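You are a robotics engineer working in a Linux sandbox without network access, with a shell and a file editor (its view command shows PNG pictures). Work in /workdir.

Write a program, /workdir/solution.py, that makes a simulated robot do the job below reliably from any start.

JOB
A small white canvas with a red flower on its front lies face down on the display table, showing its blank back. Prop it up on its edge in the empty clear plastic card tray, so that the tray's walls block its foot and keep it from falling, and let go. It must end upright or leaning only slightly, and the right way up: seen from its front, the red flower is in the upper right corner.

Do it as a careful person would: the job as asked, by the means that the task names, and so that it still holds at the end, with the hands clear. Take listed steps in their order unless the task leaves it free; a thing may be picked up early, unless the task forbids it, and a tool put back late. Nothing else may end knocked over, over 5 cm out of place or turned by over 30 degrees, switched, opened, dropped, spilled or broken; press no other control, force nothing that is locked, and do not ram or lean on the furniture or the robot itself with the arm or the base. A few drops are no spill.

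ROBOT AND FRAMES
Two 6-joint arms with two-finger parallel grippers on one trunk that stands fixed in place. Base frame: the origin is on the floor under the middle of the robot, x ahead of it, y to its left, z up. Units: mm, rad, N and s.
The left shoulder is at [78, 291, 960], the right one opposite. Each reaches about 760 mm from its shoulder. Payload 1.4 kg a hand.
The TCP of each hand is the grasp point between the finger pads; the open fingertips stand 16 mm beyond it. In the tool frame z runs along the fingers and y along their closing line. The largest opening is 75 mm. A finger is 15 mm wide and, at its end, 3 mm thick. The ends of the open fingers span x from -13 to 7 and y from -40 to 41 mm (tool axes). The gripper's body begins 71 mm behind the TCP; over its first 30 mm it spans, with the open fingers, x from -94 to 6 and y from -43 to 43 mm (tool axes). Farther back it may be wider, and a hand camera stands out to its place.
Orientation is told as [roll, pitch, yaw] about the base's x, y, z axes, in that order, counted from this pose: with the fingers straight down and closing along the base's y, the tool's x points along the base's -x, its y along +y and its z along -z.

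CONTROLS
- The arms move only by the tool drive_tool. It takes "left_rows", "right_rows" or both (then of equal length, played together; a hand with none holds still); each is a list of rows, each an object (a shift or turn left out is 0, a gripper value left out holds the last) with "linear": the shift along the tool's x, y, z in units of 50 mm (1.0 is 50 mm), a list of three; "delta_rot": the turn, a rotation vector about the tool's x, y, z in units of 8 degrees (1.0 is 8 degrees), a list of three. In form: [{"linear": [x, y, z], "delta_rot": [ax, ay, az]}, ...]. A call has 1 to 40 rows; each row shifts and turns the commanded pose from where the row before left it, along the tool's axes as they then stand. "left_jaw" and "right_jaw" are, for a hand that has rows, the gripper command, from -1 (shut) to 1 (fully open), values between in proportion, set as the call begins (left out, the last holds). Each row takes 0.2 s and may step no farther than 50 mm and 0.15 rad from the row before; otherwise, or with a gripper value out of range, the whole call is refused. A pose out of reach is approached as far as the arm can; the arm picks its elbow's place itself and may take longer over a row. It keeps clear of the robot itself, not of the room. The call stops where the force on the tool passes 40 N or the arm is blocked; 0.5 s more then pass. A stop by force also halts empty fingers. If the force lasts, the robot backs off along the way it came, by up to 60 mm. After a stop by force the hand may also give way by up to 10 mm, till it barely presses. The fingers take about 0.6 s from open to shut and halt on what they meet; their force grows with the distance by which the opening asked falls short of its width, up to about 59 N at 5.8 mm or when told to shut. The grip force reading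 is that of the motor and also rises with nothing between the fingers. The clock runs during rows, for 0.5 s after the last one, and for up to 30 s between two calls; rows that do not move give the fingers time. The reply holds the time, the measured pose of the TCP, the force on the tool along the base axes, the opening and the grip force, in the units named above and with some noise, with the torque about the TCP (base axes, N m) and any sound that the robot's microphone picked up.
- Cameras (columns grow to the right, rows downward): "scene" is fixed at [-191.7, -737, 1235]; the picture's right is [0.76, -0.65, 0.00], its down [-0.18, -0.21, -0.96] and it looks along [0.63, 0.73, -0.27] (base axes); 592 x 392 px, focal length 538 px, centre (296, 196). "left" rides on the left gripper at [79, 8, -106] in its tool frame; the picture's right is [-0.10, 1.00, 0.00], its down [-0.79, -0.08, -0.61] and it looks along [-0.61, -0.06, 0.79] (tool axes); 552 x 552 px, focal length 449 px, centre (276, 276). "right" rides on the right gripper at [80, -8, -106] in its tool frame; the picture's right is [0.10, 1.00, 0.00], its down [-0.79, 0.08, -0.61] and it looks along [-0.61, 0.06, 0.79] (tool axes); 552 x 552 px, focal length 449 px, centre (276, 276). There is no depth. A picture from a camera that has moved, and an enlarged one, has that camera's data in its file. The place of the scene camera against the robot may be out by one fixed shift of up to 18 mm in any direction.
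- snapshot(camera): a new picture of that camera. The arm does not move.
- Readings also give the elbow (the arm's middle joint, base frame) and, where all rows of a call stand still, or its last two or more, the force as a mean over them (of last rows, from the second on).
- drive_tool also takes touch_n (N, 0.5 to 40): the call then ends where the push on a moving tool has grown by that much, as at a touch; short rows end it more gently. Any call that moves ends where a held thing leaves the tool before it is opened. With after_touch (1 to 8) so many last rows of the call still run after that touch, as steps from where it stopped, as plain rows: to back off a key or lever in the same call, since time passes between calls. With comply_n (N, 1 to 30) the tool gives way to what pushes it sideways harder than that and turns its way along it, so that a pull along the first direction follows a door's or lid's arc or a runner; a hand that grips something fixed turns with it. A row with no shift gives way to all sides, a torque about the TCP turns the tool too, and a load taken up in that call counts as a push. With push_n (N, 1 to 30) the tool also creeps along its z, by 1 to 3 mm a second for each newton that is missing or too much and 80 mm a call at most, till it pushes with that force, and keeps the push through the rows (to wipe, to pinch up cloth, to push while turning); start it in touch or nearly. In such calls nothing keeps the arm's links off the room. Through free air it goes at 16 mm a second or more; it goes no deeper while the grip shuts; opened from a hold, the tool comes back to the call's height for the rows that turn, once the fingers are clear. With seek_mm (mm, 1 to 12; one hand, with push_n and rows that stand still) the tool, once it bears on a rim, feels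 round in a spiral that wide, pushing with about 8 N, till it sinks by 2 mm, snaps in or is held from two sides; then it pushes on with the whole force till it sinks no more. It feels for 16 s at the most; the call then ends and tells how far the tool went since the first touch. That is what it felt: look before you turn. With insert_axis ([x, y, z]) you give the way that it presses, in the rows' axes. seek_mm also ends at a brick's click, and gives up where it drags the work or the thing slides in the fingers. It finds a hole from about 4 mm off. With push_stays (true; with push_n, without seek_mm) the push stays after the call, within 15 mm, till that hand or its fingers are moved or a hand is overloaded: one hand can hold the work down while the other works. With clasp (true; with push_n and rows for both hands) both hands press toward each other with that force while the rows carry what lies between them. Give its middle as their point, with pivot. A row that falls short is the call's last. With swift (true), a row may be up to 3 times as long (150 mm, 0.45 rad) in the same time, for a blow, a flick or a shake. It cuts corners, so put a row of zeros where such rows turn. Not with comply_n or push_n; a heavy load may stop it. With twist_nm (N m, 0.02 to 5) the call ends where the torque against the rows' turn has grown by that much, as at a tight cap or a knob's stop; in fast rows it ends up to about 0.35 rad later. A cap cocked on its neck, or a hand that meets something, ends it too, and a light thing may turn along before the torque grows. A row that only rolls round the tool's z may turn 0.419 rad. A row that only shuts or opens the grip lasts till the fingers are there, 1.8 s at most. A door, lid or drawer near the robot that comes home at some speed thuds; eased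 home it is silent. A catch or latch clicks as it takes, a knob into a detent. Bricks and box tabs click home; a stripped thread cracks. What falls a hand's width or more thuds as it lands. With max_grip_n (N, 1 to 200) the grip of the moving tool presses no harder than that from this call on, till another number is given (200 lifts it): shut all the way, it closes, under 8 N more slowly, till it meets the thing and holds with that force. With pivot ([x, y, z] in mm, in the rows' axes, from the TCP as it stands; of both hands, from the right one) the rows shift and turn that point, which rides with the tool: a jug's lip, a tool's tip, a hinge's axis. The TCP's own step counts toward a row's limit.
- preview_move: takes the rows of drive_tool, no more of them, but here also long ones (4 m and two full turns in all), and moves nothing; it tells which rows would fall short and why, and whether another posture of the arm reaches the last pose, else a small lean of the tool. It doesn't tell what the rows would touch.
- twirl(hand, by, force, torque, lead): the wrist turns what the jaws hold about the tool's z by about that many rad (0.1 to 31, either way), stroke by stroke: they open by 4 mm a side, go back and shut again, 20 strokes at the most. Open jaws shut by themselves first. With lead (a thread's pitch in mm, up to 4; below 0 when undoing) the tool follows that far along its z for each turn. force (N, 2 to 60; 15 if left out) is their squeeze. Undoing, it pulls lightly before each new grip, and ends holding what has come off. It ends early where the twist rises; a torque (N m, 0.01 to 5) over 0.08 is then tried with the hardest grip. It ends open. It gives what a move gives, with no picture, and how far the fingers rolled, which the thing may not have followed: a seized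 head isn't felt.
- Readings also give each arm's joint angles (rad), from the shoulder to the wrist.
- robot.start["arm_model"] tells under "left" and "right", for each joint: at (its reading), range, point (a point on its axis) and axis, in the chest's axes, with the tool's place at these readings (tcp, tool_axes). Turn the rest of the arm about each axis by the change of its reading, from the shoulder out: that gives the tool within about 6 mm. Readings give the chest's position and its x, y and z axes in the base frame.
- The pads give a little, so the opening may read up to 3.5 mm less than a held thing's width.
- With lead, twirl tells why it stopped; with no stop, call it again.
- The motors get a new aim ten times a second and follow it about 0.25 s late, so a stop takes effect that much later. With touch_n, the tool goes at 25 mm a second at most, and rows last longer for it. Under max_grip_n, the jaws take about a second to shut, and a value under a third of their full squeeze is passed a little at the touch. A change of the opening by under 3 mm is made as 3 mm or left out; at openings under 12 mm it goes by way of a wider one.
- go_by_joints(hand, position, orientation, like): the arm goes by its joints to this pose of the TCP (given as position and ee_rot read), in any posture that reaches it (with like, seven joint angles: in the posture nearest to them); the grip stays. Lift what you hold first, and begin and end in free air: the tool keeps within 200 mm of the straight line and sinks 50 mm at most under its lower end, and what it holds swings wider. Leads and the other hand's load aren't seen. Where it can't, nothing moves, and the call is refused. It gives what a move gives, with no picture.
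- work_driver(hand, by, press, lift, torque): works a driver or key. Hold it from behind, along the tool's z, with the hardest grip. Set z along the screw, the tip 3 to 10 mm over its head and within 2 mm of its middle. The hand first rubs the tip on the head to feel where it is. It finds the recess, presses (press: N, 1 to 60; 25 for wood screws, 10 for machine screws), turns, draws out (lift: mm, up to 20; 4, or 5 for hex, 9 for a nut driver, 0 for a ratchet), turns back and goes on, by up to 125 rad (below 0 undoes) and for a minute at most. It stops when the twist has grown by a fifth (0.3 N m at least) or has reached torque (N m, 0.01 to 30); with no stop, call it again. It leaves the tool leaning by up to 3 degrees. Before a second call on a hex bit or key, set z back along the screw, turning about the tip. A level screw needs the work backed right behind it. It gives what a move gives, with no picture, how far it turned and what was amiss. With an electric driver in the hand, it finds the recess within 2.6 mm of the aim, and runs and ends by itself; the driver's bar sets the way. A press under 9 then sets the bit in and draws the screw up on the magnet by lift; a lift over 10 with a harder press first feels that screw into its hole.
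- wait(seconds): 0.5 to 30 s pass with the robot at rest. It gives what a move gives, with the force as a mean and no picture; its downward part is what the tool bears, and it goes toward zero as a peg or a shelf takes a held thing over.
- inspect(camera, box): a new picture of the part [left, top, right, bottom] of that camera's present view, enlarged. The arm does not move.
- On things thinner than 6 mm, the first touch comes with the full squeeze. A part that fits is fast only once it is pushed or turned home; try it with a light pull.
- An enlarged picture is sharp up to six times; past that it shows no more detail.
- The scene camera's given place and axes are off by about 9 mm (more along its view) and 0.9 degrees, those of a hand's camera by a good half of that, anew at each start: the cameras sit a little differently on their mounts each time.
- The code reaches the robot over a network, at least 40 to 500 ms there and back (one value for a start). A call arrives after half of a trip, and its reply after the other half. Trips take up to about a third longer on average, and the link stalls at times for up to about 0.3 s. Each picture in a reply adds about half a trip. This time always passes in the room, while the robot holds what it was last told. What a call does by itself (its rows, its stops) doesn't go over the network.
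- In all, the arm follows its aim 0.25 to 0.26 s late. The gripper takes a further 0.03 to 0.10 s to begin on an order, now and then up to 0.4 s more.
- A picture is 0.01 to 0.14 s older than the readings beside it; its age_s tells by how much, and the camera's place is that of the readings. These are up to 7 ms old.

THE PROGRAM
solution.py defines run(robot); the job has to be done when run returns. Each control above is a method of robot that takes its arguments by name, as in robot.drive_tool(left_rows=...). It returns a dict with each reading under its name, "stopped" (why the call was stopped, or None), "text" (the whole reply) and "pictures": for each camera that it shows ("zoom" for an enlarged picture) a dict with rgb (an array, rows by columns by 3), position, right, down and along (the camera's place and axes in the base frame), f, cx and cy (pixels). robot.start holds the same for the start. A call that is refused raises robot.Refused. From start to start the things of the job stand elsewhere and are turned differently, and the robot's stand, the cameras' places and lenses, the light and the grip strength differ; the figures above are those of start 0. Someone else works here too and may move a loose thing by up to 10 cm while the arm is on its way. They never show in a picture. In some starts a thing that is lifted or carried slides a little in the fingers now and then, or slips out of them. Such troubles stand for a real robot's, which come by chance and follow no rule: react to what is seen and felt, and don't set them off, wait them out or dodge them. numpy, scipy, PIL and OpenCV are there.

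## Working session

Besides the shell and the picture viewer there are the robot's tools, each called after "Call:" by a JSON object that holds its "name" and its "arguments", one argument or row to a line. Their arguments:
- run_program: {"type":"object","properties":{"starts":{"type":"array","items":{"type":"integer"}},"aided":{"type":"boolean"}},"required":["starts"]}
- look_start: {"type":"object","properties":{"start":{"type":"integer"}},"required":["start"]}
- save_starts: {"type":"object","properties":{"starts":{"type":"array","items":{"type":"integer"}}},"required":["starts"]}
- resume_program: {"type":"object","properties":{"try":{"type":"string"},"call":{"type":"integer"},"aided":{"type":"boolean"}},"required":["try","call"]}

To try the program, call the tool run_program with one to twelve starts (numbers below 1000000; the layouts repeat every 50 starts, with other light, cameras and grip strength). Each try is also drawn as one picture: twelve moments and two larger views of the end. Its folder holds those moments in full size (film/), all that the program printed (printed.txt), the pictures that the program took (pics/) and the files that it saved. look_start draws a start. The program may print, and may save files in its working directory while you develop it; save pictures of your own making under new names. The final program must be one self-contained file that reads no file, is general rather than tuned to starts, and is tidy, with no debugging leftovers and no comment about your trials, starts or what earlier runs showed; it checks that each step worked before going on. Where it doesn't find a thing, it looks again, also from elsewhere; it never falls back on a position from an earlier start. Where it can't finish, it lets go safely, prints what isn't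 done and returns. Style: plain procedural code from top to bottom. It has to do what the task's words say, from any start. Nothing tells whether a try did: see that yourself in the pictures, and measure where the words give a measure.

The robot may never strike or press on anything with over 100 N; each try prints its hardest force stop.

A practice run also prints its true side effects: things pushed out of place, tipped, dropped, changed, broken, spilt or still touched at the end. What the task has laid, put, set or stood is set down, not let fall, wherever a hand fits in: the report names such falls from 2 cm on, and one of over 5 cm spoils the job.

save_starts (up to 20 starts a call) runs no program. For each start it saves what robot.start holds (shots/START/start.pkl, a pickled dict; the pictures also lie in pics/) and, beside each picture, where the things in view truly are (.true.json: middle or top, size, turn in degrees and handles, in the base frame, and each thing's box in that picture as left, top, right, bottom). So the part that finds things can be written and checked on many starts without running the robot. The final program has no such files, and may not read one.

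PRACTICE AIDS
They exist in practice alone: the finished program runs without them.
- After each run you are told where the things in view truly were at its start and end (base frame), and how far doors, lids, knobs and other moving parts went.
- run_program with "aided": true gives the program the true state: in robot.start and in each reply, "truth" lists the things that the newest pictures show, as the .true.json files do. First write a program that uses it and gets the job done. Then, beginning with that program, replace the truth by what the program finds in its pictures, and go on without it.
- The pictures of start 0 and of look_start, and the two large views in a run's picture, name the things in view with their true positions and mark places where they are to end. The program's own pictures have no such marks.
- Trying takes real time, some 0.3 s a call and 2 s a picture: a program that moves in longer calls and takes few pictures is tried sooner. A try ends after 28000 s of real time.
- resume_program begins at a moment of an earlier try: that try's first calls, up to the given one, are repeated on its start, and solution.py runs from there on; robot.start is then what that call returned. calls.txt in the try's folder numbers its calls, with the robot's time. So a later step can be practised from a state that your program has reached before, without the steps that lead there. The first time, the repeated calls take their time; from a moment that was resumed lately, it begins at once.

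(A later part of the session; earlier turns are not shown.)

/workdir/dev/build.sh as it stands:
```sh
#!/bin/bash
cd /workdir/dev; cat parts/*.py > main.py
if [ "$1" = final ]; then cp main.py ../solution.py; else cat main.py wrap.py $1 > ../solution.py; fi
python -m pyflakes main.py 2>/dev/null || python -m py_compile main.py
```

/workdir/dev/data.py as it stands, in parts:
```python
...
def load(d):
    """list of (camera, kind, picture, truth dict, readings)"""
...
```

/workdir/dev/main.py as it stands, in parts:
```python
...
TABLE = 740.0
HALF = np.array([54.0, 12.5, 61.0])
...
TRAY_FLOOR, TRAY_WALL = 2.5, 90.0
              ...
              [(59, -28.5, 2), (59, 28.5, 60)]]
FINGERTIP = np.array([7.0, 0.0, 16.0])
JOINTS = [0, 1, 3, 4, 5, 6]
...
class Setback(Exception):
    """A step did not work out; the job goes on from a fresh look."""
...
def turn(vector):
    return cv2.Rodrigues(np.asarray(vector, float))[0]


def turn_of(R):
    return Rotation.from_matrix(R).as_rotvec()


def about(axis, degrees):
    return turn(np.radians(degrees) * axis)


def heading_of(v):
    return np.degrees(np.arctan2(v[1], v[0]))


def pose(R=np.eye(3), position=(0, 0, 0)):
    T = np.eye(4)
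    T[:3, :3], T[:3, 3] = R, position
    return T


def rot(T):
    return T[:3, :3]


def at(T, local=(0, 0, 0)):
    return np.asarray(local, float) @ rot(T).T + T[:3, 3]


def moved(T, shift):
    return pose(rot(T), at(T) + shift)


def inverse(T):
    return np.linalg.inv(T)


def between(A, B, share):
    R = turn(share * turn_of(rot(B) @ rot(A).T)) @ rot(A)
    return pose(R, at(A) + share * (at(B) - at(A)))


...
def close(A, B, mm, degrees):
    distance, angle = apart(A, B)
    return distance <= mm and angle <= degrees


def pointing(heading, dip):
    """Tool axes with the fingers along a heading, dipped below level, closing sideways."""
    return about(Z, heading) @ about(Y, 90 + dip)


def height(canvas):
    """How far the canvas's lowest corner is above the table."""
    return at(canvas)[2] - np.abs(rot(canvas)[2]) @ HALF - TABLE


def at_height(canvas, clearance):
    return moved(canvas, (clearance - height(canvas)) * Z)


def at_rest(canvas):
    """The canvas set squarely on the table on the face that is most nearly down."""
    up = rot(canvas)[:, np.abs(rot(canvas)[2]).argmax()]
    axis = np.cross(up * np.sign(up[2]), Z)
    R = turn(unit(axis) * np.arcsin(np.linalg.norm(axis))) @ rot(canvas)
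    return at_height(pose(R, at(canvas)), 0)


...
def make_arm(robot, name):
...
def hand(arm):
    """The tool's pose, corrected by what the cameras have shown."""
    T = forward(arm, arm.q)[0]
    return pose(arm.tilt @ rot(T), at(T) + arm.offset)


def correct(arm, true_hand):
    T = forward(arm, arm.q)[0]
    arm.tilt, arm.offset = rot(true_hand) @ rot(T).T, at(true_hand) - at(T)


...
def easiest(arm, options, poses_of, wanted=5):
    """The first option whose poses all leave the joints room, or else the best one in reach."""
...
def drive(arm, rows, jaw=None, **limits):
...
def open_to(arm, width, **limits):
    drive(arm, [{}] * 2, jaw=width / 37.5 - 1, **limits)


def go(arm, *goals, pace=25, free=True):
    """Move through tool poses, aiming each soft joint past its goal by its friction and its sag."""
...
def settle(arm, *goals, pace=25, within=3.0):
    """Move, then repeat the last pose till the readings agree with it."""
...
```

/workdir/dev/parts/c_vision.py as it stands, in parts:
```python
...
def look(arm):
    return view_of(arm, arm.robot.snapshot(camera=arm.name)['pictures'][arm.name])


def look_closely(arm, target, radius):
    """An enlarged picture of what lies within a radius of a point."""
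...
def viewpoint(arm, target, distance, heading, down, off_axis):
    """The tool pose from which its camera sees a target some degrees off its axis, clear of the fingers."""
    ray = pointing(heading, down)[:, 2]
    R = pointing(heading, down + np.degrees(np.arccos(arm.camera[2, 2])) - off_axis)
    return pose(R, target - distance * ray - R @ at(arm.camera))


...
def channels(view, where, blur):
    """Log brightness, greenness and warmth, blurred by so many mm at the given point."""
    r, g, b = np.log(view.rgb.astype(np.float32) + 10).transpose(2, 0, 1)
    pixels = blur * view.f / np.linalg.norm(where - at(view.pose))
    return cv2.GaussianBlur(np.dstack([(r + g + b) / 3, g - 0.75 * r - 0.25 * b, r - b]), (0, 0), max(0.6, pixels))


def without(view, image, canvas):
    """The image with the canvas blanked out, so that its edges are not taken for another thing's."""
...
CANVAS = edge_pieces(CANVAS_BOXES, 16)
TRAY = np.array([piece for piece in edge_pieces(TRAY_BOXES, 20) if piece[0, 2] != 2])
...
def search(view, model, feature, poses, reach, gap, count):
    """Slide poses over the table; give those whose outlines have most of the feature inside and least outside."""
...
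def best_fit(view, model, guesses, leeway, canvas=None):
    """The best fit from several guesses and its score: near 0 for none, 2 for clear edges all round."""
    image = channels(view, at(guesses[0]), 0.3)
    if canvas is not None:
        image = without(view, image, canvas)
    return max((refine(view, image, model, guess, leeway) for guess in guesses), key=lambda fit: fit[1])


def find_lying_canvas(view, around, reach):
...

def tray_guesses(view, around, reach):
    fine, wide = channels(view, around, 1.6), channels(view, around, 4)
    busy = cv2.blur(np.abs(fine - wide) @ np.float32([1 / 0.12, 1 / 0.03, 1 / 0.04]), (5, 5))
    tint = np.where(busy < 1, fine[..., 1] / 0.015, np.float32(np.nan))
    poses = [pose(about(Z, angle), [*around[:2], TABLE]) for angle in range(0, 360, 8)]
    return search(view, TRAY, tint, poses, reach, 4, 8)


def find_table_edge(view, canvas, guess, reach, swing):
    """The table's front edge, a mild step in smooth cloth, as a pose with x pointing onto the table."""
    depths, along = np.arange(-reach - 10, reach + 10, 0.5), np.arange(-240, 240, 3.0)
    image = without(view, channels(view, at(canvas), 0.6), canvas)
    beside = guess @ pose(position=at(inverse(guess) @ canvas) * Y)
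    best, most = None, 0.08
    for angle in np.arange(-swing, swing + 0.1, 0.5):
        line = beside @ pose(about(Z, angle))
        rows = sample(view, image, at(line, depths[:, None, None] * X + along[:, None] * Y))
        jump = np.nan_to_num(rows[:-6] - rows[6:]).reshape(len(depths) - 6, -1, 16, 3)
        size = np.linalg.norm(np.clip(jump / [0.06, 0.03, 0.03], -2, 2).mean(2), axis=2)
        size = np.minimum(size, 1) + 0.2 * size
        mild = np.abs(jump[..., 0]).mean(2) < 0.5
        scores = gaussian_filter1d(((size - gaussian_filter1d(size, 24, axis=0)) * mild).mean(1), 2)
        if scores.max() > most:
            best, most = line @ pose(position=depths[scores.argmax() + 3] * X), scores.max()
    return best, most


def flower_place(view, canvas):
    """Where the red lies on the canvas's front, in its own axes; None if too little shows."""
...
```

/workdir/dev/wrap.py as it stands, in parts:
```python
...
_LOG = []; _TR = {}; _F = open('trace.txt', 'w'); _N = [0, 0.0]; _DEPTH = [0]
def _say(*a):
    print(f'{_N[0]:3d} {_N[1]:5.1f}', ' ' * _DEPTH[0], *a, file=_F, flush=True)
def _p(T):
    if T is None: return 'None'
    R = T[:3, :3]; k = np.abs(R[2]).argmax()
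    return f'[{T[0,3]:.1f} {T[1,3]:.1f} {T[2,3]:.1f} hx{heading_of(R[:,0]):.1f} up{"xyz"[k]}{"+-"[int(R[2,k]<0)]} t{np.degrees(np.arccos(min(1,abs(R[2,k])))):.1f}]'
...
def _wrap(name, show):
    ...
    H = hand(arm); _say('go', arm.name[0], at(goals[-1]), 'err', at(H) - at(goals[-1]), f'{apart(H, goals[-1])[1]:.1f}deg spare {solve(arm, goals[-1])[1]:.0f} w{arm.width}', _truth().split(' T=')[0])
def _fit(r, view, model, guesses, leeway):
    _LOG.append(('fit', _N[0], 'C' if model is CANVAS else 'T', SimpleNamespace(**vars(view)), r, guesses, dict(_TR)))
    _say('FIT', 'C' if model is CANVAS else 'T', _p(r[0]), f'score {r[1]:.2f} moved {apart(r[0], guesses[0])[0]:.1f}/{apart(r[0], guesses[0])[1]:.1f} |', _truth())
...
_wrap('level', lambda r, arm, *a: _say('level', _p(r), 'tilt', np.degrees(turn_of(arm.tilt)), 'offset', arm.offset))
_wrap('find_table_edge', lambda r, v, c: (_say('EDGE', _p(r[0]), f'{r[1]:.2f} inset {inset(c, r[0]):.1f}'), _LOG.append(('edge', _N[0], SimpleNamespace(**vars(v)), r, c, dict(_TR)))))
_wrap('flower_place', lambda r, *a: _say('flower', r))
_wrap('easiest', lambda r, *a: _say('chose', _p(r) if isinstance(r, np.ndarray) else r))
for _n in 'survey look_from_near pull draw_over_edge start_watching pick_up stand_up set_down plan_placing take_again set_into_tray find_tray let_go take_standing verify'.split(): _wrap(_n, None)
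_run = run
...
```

```bash
cd /workdir/dev; python - <<'E'
s=open('parts/c_vision.py').read()
s=s.replace("            best, most = line @ pose(position=depths[scores.argmax() + 3] * X), scores.max()\n    return best, most","            best, most = line @ pose(position=depths[scores.argmax() + 3] * X), scores.max()\n    return best")
s=s.replace("best, most = None, 0.08","best, most = None, 0.12")
open('parts/c_vision.py','w').write(s)
E
cat > parts/d_job.py <<'E'
# Finding things

def match(arm, view, seen, known):
    """Correct the arm's pose, and its view's, so that a thing seen comes to lie where it is known to be."""
    correct(arm, known @ inverse(seen) @ hand(arm))
    view.pose = hand(arm) @ arm.camera


def level(arm, view, canvas):
    """Take a resting canvas as the measure of what is level and where the table is."""
    rest = at_rest(canvas)
    drift = at(rest @ inverse(canvas) @ hand(arm)) - at(hand(arm))
    rest = moved(rest, -drift * [1, 1, 0])
    match(arm, view, canvas, rest)
    return rest


def find_tray(arm, view, around, reach, canvas):
    guesses = tray_guesses(view, around, reach, canvas)
    zoom = look_closely(arm, at(guesses[0]) + 35 * Z, 125)
    return best_fit(zoom, TRAY, guesses, [30, 30, 3, 1, 1, 30], canvas)


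def park(arm):
    go(arm, pose(pointing(0, 70), [380, 350 if arm.name == 'left' else -350, 1000]), pace=40)


def survey(left, right):
    """Look over the table, from one place after another, till the canvas, the table's edge and the tray are found."""
    park(left)
    for arm, heading, y in ((right, 30, 0), (left, -35, 0), (right, 10, -120), (left, -10, 120)):
        target = np.array([630.0, y, TABLE])
        go(arm, viewpoint(arm, target, 450, heading, 50, 17), pace=40)
        view = look(arm)
        canvas, score = find_lying_canvas(view, target, 220)
        if score > 1.6:
            canvas = level(arm, view, canvas)
            edge = find_table_edge(view, canvas, pose(position=[at(canvas)[0] - 90, 0, TABLE]), 110, 15)
            tray, score = find_tray(arm, view, target - 60 * Y, 180, canvas)
            if edge is not None and score > 0.8:
                park(arm)
                return SimpleNamespace(canvas=canvas, edge=edge, tray=tray)
        park(arm)
    raise Setback('the canvas and the tray were not found')


def inset(thing, edge):
    """How far a pose lies in from the table's edge."""
    return at(inverse(edge) @ thing)[0]


# Drawing the canvas over the table's edge

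def look_from_near(arm, scene):
    for _ in range(3):
        target = at(scene.canvas)
        options = [viewpoint(arm, target, distance, heading, down, 12)
                   for heading in (-10, -20, -30) for down in (30, 22) for distance in (270, 320)]
        go(arm, easiest(arm, options, lambda goal: [goal]))
        view = look(arm)
        canvas, score = find_lying_canvas(view, target, 120)
        if score < 1.4:
            break
        scene.canvas = level(arm, view, canvas)
        if np.linalg.norm(at(scene.canvas) - target) < 35:
            scene.edge = find_table_edge(view, scene.canvas, scene.edge, 35, 7)
            if scene.edge is None:
                raise Setback("the table's edge was not seen")
            return
    raise Setback('the canvas was not where it had been seen')


def pull(arm, scene, distance):
    """Hook the shut fingers over the canvas's far edge and draw it toward the robot."""
    canvas, inward, leftward = scene.canvas, rot(scene.edge)[:, 0], rot(scene.edge)[:, 1]
    start = at(canvas) + 12 * leftward
    local, way = (start - at(canvas)) @ rot(canvas), inward @ rot(canvas)
    far = start + inward * np.min((HALF - local * np.sign(way)) / (np.abs(way) + 1e-9)) + HALF[1] * Z

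    def strokes(option):
        dip, swing = option
        R = pointing(heading_of(inward) + swing, dip)
        depth = min(13, 20 * np.tan(np.radians(dip)))
        hooked = pose(R, far + depth / np.sin(np.radians(dip)) * R[:, 2] - R @ FINGERTIP)
        return [moved(hooked, 5 * inward), moved(hooked, 5 * inward + 35 * Z), moved(hooked, -distance * inward)]

    option = easiest(arm, itertools.product((35, 30, 25, 20), (0, -10, -20)), strokes, 3)
    if option is None:
        raise Setback("the canvas's far edge is out of reach")
    behind, above, drawn = strokes(option)
    open_to(arm, 0, max_grip_n=10)
    go(arm, moved(above, 25 * Z - 50 * inward), above)
    settle(arm, behind, pace=10, within=4)
    go(arm, drawn, pace=6, free=False)
    go(arm, moved(drawn, 6 * inward + 12 * Z), moved(drawn, 60 * Z), pace=12)
    open_to(arm, 75)


def draw_over_edge(arm, scene):
    look_from_near(arm, scene)
    extra = 0.0
    for _ in range(6):
        missing = inset(scene.canvas, scene.edge) - OVER_EDGE
        if missing < 5:
            return
        distance = missing + extra
        pull(arm, scene, distance)
        scene.canvas = moved(scene.canvas, -missing * rot(scene.edge)[:, 0])
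        look_from_near(arm, scene)
        extra = np.clip(extra + 0.7 * (inset(scene.canvas, scene.edge) - OVER_EDGE), -8, 10)
    raise Setback("the canvas did not come over the table's edge")


# Watching from the side

def start_watching(arm, scene):
    """Post a camera where it sees the canvas and the tray's length, and take the scene as it shows it."""
    target = (at(scene.canvas) + at(scene.tray)) / 2 + 40 * Z
    headings = sorted(range(-75, -24, 5), key=lambda heading: abs(about(Z, heading)[:, 0] @ rot(scene.tray)[:, 0]))
    options = [viewpoint(arm, target, distance, heading, down, 8)
               for heading in headings for down in (30, 25) for distance in (500, 450, 550)]
    go(arm, moved(hand(arm), 90 * Z), easiest(arm, options, lambda goal: [goal], 3))
    view = look(arm)
    canvas, score = find_lying_canvas(view, at(scene.canvas), 120)
    zoom = look_closely(arm, at(canvas), 110)
    canvas, score = best_fit(zoom, CANVAS, [canvas], [20, 20, 20, 4, 4, 4])
    canvas = level(arm, zoom, canvas)
    if score < 1.4 or not close(canvas, scene.canvas, 30, 10):
        raise Setback('the canvas was not where it had been seen')
    view.pose = zoom.pose
    scene.canvas, scene.edge = canvas, canvas @ inverse(scene.canvas) @ scene.edge
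    scene.tray, score = find_tray(arm, view, at(scene.tray), 130, canvas)
    if score < 0.7:
        raise Setback('the tray was not where it had been seen')


def held(arm):
    return hand(arm) @ arm.grip


def carry(arm, *goals, **manner):
    go(arm, *[goal @ inverse(arm.grip) for goal in goals], **manner)


def see_held(arm, watcher):
    """See the held canvas. It can slide only along the pads; the rest of the difference corrects the arm's pose."""
    expected = held(arm)
    view = look_closely(watcher, at(expected), 130)
    guesses = [expected @ pose(about(Y, angle), [x, 0, z])
               for x in (0, -14, 14) for z in (0, -12, -24, 12) for angle in (0, -10, 10)]
    canvas, score = best_fit(view, CANVAS, guesses, [15, 15, 15, 5, 5, 5])
    if score < 0.7:
        raise Setback('the canvas was not seen in the hand')
    seen = inverse(hand(arm)) @ canvas
    arm.grip = pose(turn(Y * turn_of(rot(seen) @ rot(arm.grip).T)) @ rot(arm.grip), at(seen) * [1, 0, 1])
    correct(arm, canvas @ inverse(arm.grip))
    return view


def hold_at(arm, watcher, goal, within):
    for _ in range(4):
        settle(arm, goal @ inverse(arm.grip), pace=15, within=max(2.5, within / 2))
        view = see_held(arm, watcher)
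        if close(held(arm), goal, within, 2.5):
            break
    return view


# Standing the canvas up

def corner_grip(side, dip, depth, drop):
    """The canvas's pose in a hand that holds it by its faces, near an upper corner."""
    return inverse(pose(pointing(90 + 90 * side, dip), [side * (HALF[0] - depth), 0, HALF[2] - drop]))


def backed(tool, distance):
    return tool @ pose(position=-distance * Z)


def shut_on_canvas(arm, grip):
    open_to(arm, 0, max_grip_n=35)
    drive(arm, [{}] * 2)
    if not 18 < arm.width < 29:
        raise Setback('the fingers did not get the canvas')
    arm.grip = grip


def pick_up(arm, scene):
    """Take the lying canvas by its faces where it juts out; give the place to stand it on."""
    canvas, edge, inward = scene.canvas, scene.edge, rot(scene.edge)[:, 0]
    scene.side = -np.sign(rot(canvas)[:, 0] @ inward)
    upright = pose(np.array([rot(canvas)[:, 0], np.cross(Z, rot(canvas)[:, 0]), Z]).T, at(canvas))
    spot = at_rest(moved(upright, (50 - inset(canvas, edge)) * inward + 12 * rot(canvas)[:, 2]))

    def grasp(dip):
        tool = canvas @ inverse(corner_grip(scene.side, dip, 15, 35))
        return moved(tool, (-4 - inset(tool @ pose(position=16 * Z), edge)) * inward)

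    def poses(dip):
        standing = spot @ inverse(canvas) @ grasp(dip)
        return [grasp(dip), backed(grasp(dip), 50), standing, moved(standing, 30 * Z)]

    dip = easiest(arm, sorted(range(-30, 36, 5), key=lambda dip: abs(dip - 12)), poses)
    if dip is None:
        raise Setback('the canvas cannot be reached by its faces')
    tool = grasp(dip)
    outlook = moved(tool @ pose(position=[50, 0, -80]), 75 * Z)
    go(arm, moved(outlook, 70 * Z), outlook, pace=30)
    view = look(arm)
    seen, score = find_lying_canvas(view, at(canvas), 60)
    if score < 1.2 or not close(seen, canvas, 30, 10):
        raise Setback('the canvas was not where it had been seen')
    match(arm, view, seen, canvas)
    go(arm, moved(backed(tool, 60), 30 * Z), backed(tool, 55), pace=20)
    open_to(arm, 60)
    settle(arm, backed(tool, 20), pace=12, within=3.5)
    open_to(arm, 37)
    go(arm, tool, pace=8, free=False)
    shut_on_canvas(arm, inverse(tool) @ canvas)
    arm.spot = spot


def set_down(arm, watcher, goal):
    """Lower the held canvas till it rests at a pose."""
    for press in (3, 8):
        carry(arm, moved(goal, -press * Z), pace=8, free=False)
        see_held(arm, watcher)
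        if height(held(arm)) - height(goal) < 2.5:
            return
    raise Setback('the canvas did not come down')


def stand_up(arm, watcher):
    lying, spot = held(arm), arm.spot
    path = [at_height(pose(rot(between(lying, spot, share)), at(between(lying, spot, share ** 0.5))), clearance)
            for share, clearance in ((0.01, 14), (0.12, 24), (0.3, 32), (0.5, 32), (0.75, 32), (1, 32))]
    carry(arm, *path, pace=15)
    view = see_held(arm, watcher)
    flower = flower_place(view, held(arm))
    hold_at(arm, watcher, at_height(spot, 12), 6)
    set_down(arm, watcher, spot)


# Setting the canvas into the tray

def seat(tray, end, lean, yaw):
    R = rot(tray) @ about(Z, 180 * end + yaw) @ about(X, lean)
    return at_height(pose(R, at(tray) + 20 * R[:, 2] - 5 * rot(tray)[:, 1]), TRAY_FLOOR)


def tipped(goal, side, angle, shift, clearance):
    """A seated pose raised, tipped about its near lower corner and shifted away from the near wall."""
    corner = pose(position=HALF * [side, 0, -1])
    return at_height(goal @ corner @ pose(about(Y, side * angle), -side * shift * X) @ inverse(corner), clearance)


def crossing(scene, goal):
    """Where the canvas comes over the tray's tall wall: near the table's edge, away from what stands behind."""
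    back = scene.side * rot(goal)[:, 0]
    shift = np.clip(inset(goal, scene.edge) - 55, 0, 100) * max(0, -back @ rot(scene.edge)[:, 0])
    return at_height(moved(goal, shift * back), TRAY_WALL + 22)


def plan_placing(arm, scene):
    options = sorted(itertools.product((0, 1), range(-15, 16, 5), (0, -4, 4, -8, 8), range(10, 61, 5)),
                     key=lambda option: 5 * abs(option[1]) + 6 * abs(option[2]) + abs(option[3] - 25))

    def poses(option):
        goal = seat(scene.tray, *option[:3])
        stages = [goal, tipped(goal, scene.side, 10, 5, 72), crossing(scene, goal), scene.canvas]
        return [stage @ inverse(corner_grip(scene.side, option[3], 35, 32)) for stage in stages]

    option = easiest(arm, options, poses, 4)
    if option is None:
        raise Setback('the tray is out of reach')
    return option[:3], corner_grip(scene.side, option[3], 35, 32)


def take_again(arm, scene, grip):
    """With the fingers loosely round the standing canvas, slide the hand to another grip."""
    holding, tool = hand(arm), scene.canvas @ inverse(grip)
    arm.grip = None
    open_to(arm, 52)
    settle(arm, *[between(holding, tool, share) for share in (0.25, 0.5, 0.75, 1)], pace=12, within=4)
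    shut_on_canvas(arm, inverse(hand(arm)) @ scene.canvas)


def in_tray(canvas, tray):
    """Whether both lower corners of the canvas are down between the tray's walls."""
    corners = at(inverse(tray) @ canvas, HALF * [[-1, 0, -1], [1, 0, -1]])
    return bool((np.abs(corners) < [62, 25, 54]).all())


def set_into_tray(arm, watcher, scene, way):
    lifted = at_height(held(arm), TRAY_WALL + 22)
    carry(arm, lifted, pace=15)
    hold_at(arm, watcher, lifted, 8)
    over = crossing(scene, seat(scene.tray, *way))
    carry(arm, *[between(lifted, over, share) for share in (0.25, 0.5, 0.75, 1)], pace=20)
    hold_at(arm, watcher, over, 8)
    tray, score = find_tray(watcher, look(watcher), at(scene.tray), 130, held(arm))
    if score < 0.7 or not close(tray, scene.tray, 10, 5):
        raise Setback('the tray was not where it had been seen')
    goal = seat(scene.tray, *way)
    carry(arm, at_height(over, 76), pace=12)
    for _ in range(4):
        hold_at(arm, watcher, tipped(goal, scene.side, 10, 5, 72), 3.5)
        carry(arm, *[tipped(goal, scene.side, *stage) for stage in ((10, 5, 49), (10, -3, 49), (0, -3, 42))],
              pace=6, free=False)
        see_held(arm, watcher)
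        if in_tray(held(arm), scene.tray):
            break
        carry(arm, at_height(held(arm), 72), pace=10)
    else:
        raise Setback('the canvas did not go into the tray')
    carry(arm, at_height(goal, 14), pace=8, free=False)
    see_held(arm, watcher)
    set_down(arm, watcher, goal)
    release(arm)


def release(arm):
    holding = hand(arm)
    arm.grip = None
    open_to(arm, 42)
    go(arm, moved(backed(holding, 12), 12 * Z), moved(backed(holding, 55), 35 * Z), pace=10, free=False)
    go(arm, moved(backed(holding, 120), 60 * Z))
    open_to(arm, 75)


def run(robot):
    left, right = make_arm(robot, 'left'), make_arm(robot, 'right')
    scene = survey(left, right)
    draw_over_edge(left, scene)
    start_watching(left, scene)
    pick_up(right, scene)
    stand_up(right, left)
    scene.canvas = at_rest(held(right))
    way, grip = plan_placing(right, scene)
    take_again(right, scene, grip)
    set_into_tray(right, left, scene, way)
    look_closely(left, at(scene.tray) + 60 * Z, 125)
E
python - <<'E'
s=open('/workdir/dev/parts/c_vision.py').read()
s=s.replace("def tray_guesses(view, around, reach):\n    fine, wide = channels(view, around, 1.6), channels(view, around, 4)","def tray_guesses(view, around, reach, canvas):\n    fine, wide = channels(view, around, 1.6), channels(view, around, 4)")
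s=s.replace("return search(view, TRAY, tint, poses, reach, 4, 8)","return search(view, TRAY, without(view, tint, canvas), poses, reach, 4, 8)")
open('/workdir/dev/parts/c_vision.py','w').write(s)
s=open('/workdir/dev/parts/a_geometry.py').read()
s=s.replace("FINGERTIP =","OVER_EDGE = 20.0\nFINGERTIP =")
open('/workdir/dev/parts/a_geometry.py','w').write(s)
s=open('/workdir/dev/wrap.py').read()
s=s.replace("def _fit(r, view, model, guesses, leeway):","def _fit(r, view, model, guesses, leeway, canvas=None):")
s=s.replace("""lambda r, v, c: (_say('EDGE', _p(r[0]), f'{r[1]:.2f} inset {inset(c, r[0]):.1f}'), _LOG.append(('edge', _N[0], SimpleNamespace(**vars(v)), r, c, dict(_TR)))))""","""lambda r, v, c, *a: (_say('EDGE', _p(r), r is not None and f'inset {inset(c, r):.1f}'), _LOG.append(('edge', _N[0], SimpleNamespace(**vars(v)), (r, 0), c, dict(_TR)))))
_wrap('see_held', lambda r, arm, w: _say('held h', f'{height(held(arm)):.1f}', 'tcp in canvas', at(inverse(arm.grip)), f'dip {np.degrees(np.arcsin(-inverse(arm.grip)[2,2])):.1f}', 'corr', np.degrees(turn_of(arm.tilt)), arm.offset))""")
s=s.replace("find_tray let_go","find_tray release let_go")
open('/workdir/dev/wrap.py','w').write(s)
E
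./build.sh; cat > plan.py <<'E'
from main import *; import pickle,time; from lays import LAY
st=pickle.load(open('/workdir/shots/1/start.pkl','rb'))
arm=make_arm(SimpleNamespace(start=st),'right')
seen=set()
for s,(c,t,yaw) in LAY.items():
    k=(tuple(t),yaw)
    if k in seen: continue
    seen.add(k)
    sc=SimpleNamespace(side=-1,tray=pose(about(Z,yaw),t),edge=pose(position=[c[0]-42.5,0,TABLE]),canvas=at_rest(pose(about(Z,8),[c[0]+7,c[1]+5,800])))
    t0=time.time()
    try: w,g=plan_placing(arm,sc); o=(w,round(np.degrees(np.arcsin(-inverse(g)[2,2]))))
    except Setback: o=None
    print(s,t[:2],yaw,o,f'{time.time()-t0:.1f}s',end=' | ')
E
python plan.py
```

```text
0 [629. -49.] 13.0 ((0, 0, 0), 25) 0.0s | 1 [608. -35.] 9.0 ((0, 0, 0), 25) 0.0s | 2 [656. -46.] 158.0 ((1, 0, 0), 25) 0.0s | 3 [ 611. -166.] -167.0 ((1, 0, 0), 25) 0.0s | 4 [ 666. -102.] 145.0 ((1, 0, 0), 20) 0.1s | 5 [ 640. -105.] 88.0 ((0, 0, -8), 15) 1.9s | 6 [686. -64.] -160.0 ((1, 0, 0), 25) 0.0s | 7 [ 600. -105.] 144.0 ((1, 0, 0), 25) 0.0s | 8 [ 641. -109.] 177.0 ((1, 0, 0), 25) 0.0s | 9 [ 674. -111.] 7.0 ((0, 0, 0), 25) 0.0s | 10 [ 602. -156.] 162.0 ((1, 0, 0), 25) 0.0s | 11 [ 661. -154.] 90.0 ((0, -15, -8), 15) 9.6s | 12 [663. -94.] 2.0 ((0, 0, 0), 25) 0.0s | 13 [ 615. -111.] 170.0 ((1, 0, 0), 25) 0.0s | 14 [ 661. -133.] 1.0 ((0, 0, 0), 25) 0.0s | 15 [612. -94.] 166.0 ((1, 0, 0), 25) 0.0s | 16 [679. -60.] -149.0 ((1, 0, 0), 25) 0.0s | 17 [ 622. -149.] -19.0 ((0, 0, 0), 25) 0.0s | 18 [638. -52.] -4.0 ((0, 0, 0), 25) 0.0s | 19 [ 634. -125.] -174.0 ((1, 0, 0), 25) 0.0s | 20 [633. -89.] -3.0 ((0, 0, 0), 25) 0.0s | 21 [ 634. -110.] 151.0 ((1, 0, 0), 25) 0.0s | 22 [ 602. -112.] 8.0 ((0, 0, 0), 25) 0.0s | 23 [607. -97.] 178.0 ((1, 0, 0), 25) 0.0s | 24 [619. -92.] -10.0 ((0, 0, 0), 25) 0.0s | 25 [751. -10.]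 1.0 ((0, 0, 0), 15) 0.1s | 26 [ 606. -112.] 157.0 ((1, 0, 0), 25) 0.0s | 27 [622. -98.] 8.0 ((0, 0, 0), 25) 0.0s | 28 [ 629. -104.] 92.0 ((0, 0, -8), 10) 2.8s | 29 [ 654. -106.] 170.0 ((1, 0, 0), 25) 0.0s | 30 [630. -64.] 4.0 ((0, 0, 0), 25) 0.0s | 31 [ 668. -119.] -14.0 ((0, 0, 0), 25) 0.0s | 32 [ 629. -162.] 160.0 ((1, 0, 0), 25) 0.0s | 33 [ 751. -110.] 1.0 ((0, 0, 0), 25) 0.0s | 34 [751. -60.] 1.0 ((0, 0, 0), 25) 0.0s | 35 [701. -10.] 1.0 ((0, 0, 0), 25) 0.0s | 36 [ 701. -110.] 1.0 ((0, 0, 0), 25) 0.0s | 37 [701. -60.] 1.0 ((0, 0, 0), 25) 0.0s | 
```

Call:
{"name": "run_program", "arguments": {
  "starts": [0,2,3],
  "aided": true
}}

```text
start 0: the program ran to its end; ended at 196 s after 93 calls; force stops 0; side effects: none; picture: runs/020_start0/film.png
truly, at the start (base frame, mm): red flower canvas middle [592.0, 81.0, 752.0], turned 180.0 degrees; right card tray top [629.0, -49.0, 742.0], turned 13.0 degrees; contact card bundle middle [612.0, -189.0, 773.0], turned -104.0 degrees; black loop flower middle [614.0, -313.0, 836.0], turned -89.0 degrees; right acrylic card tray middle [629.0, -49.0, 785.0], turned 13.0 degrees; picture sign middle [664.0, -202.0, 826.0], turned -104.0 degrees; business card stand middle [612.0, -189.0, 760.0], turned -104.0 degrees; workshop flyer pad middle [693.0, 253.0, 887.0], turned -95.0 degrees; clipboard middle [696.0, 252.0, 889.0], turned -95.0 degrees; small clear bottle middle [634.0, -338.0, 789.0], turned -90.0 degrees
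truly, at the end (base frame, mm): red flower canvas middle [634.0, -50.0, 804.0], turned -167.0 degrees; right card tray top [631.0, -50.0, 742.0], turned 14.0 degrees; workshop flyer pad middle [693.0, 253.0, 887.0], turned -95.0 degrees; clipboard middle [696.0, 252.0, 889.0], turned -95.0 degrees; clipboard clip middle [738.0, 249.0, 1015.0], turned to -1.1 degrees (shut -3.0, open 25.0); right acrylic card tray middle [631.0, -50.0, 785.0], turned 14.0 degrees; picture sign middle [664.0, -202.0, 826.0], turned -104.0 degrees; contact card bundle middle [612.0, -189.0, 773.0], turned -104.0 degrees; wire easel middle [709.0, 251.0, 834.0], turned -95.0 degrees; business card stand middle [612.0, -189.0, 760.0], turned -104.0 degrees; black loop flower middle [614.0, -313.0, 836.0], turned -89.0 degrees; wire flower middle [630.0, 419.0, 762.0], turned -90.0 degrees; small clear bottle middle [634.0, -338.0, 789.0], turned -90.0 degrees; white dahlia bouquet middle [838.0, -36.0, 988.0], turned -90.0 degrees; ribbed blue vase middle [850.0, -56.0, 863.0], turned -90.0 degrees; mixed rose bunch middle [773.0, -316.0, 955.0], turned -90.0 degrees
truly, parts that move: clipboard clip turns from -3 (shut) to 25 (open) degrees: -1.1 at the start, -1.1 to -1.1 on the way, -1.1 at the end

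start 2: the program ran to its end; ended at 120 s after 69 calls; force stops 0; side effects: canvas red flower is still touched; picture: runs/020_start2/film.png
truly, at the start (base frame, mm): red flower canvas middle [643.0, 81.0, 752.0], turned 180.0 degrees; black loop flower middle [664.0, -313.0, 836.0], turned -89.0 degrees; contact card bundle middle [661.0, -189.0, 773.0], turned -104.0 degrees; right acrylic card tray middle [656.0, -46.0, 785.0], turned 158.0 degrees; business card stand middle [661.0, -189.0, 760.0], turned -104.0 degrees; picture sign middle [714.0, -202.0, 826.0], turned -104.0 degrees
truly, at the end (base frame, mm): red flower canvas middle [471.0, -74.0, 736.0], turned -151.0 degrees; right card tray top [655.0, -72.0, 742.0], turned 177.0 degrees; workshop flyer pad middle [743.0, 252.0, 887.0], turned -95.0 degrees; clipboard middle [746.0, 252.0, 889.0], turned -95.0 degrees; right acrylic card tray middle [655.0, -72.0, 785.0], turned 177.0 degrees; wire easel middle [759.0, 251.0, 834.0], turned -95.0 degrees; contact card bundle middle [661.0, -189.0, 773.0], turned -104.0 degrees; business card stand middle [661.0, -189.0, 760.0], turned -104.0 degrees; picture sign middle [714.0, -202.0, 826.0], turned -104.0 degrees; wire flower middle [630.0, 516.0, 771.0], turned -102.0 degrees; black loop flower middle [664.0, -313.0, 836.0], turned -89.0 degrees; small clear bottle middle [684.0, -338.0, 789.0], turned -90.0 degrees; potted scarlet roses middle [685.0, 609.0, 813.0], turned -90.0 degrees; black pen middle [852.0, -225.0, 745.0], turned -72.0 degrees
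truly, parts that move: clipboard clip turns from -3 (shut) to 25 (open) degrees: -1.1 at the start, -1.1 to -1.1 on the way, -1.1 at the end
FAILED Setback('the canvas was not seen in the hand')

start 3: the program ran to its end; ended at 59 s after 24 calls; force stops 0; side effects: none; picture: runs/020_start3/film.png
truly, at the start (base frame, mm): red flower canvas middle [592.0, -19.0, 752.0], turned 180.0 degrees; right card tray top [611.0, -166.0, 742.0], turned -167.0 degrees; black loop flower middle [614.0, -413.0, 836.0], turned -89.0 degrees; right acrylic card tray middle [611.0, -166.0, 785.0], turned -167.0 degrees; contact card bundle middle [611.0, -289.0, 773.0], turned -104.0 degrees; wire flower middle [580.0, 416.0, 771.0], turned -102.0 degrees; picture sign middle [664.0, -302.0, 826.0], turned -104.0 degrees; business card stand middle [611.0, -289.0, 760.0], turned -104.0 degrees; potted scarlet roses middle [635.0, 509.0, 813.0], turned -90.0 degrees; wire flower middle [630.0, 319.0, 762.0], turned -90.0 degrees; wire flower middle [580.0, 679.0, 766.0], turned -89.0 degrees
truly, at the end (base frame, mm): red flower canvas middle [568.0, -17.0, 752.0], turned -179.0 degrees; right card tray top [611.0, -166.0, 742.0], turned -167.0 degrees; right acrylic card tray middle [611.0, -166.0, 785.0], turned -167.0 degrees; picture sign middle [664.0, -302.0, 826.0], turned -104.0 degrees; contact card bundle middle [611.0, -289.0, 773.0], turned -104.0 degrees; business card stand middle [611.0, -289.0, 760.0], turned -104.0 degrees; workshop flyer pad middle [693.0, 152.0, 887.0], turned -95.0 degrees; clipboard middle [696.0, 152.0, 889.0], turned -95.0 degrees; ribbed blue vase middle [850.0, -156.0, 863.0], turned -90.0 degrees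; black loop flower middle [614.0, -413.0, 836.0], turned -89.0 degrees; wire easel middle [709.0, 151.0, 834.0], turned -95.0 degrees; white dahlia bouquet middle [838.0, -136.0, 988.0], turned -90.0 degrees; clipboard clip middle [738.0, 149.0, 1015.0], turned to -1.1 degrees (shut -3.0, open 25.0); small clear bottle middle [634.0, -438.0, 789.0], turned -90.0 degrees; black pen middle [802.0, -325.0, 745.0], turned -72.0 degrees; yellow daisy sprig middle [948.0, 5.0, 897.0], turned -89.0 degrees
truly, parts that move: clipboard clip turns from -3 (shut) to 25 (open) degrees: -1.1 at the start, -1.1 to -1.1 on the way, -1.1 at the end
FAILED Setback('the right arm fell short')
```

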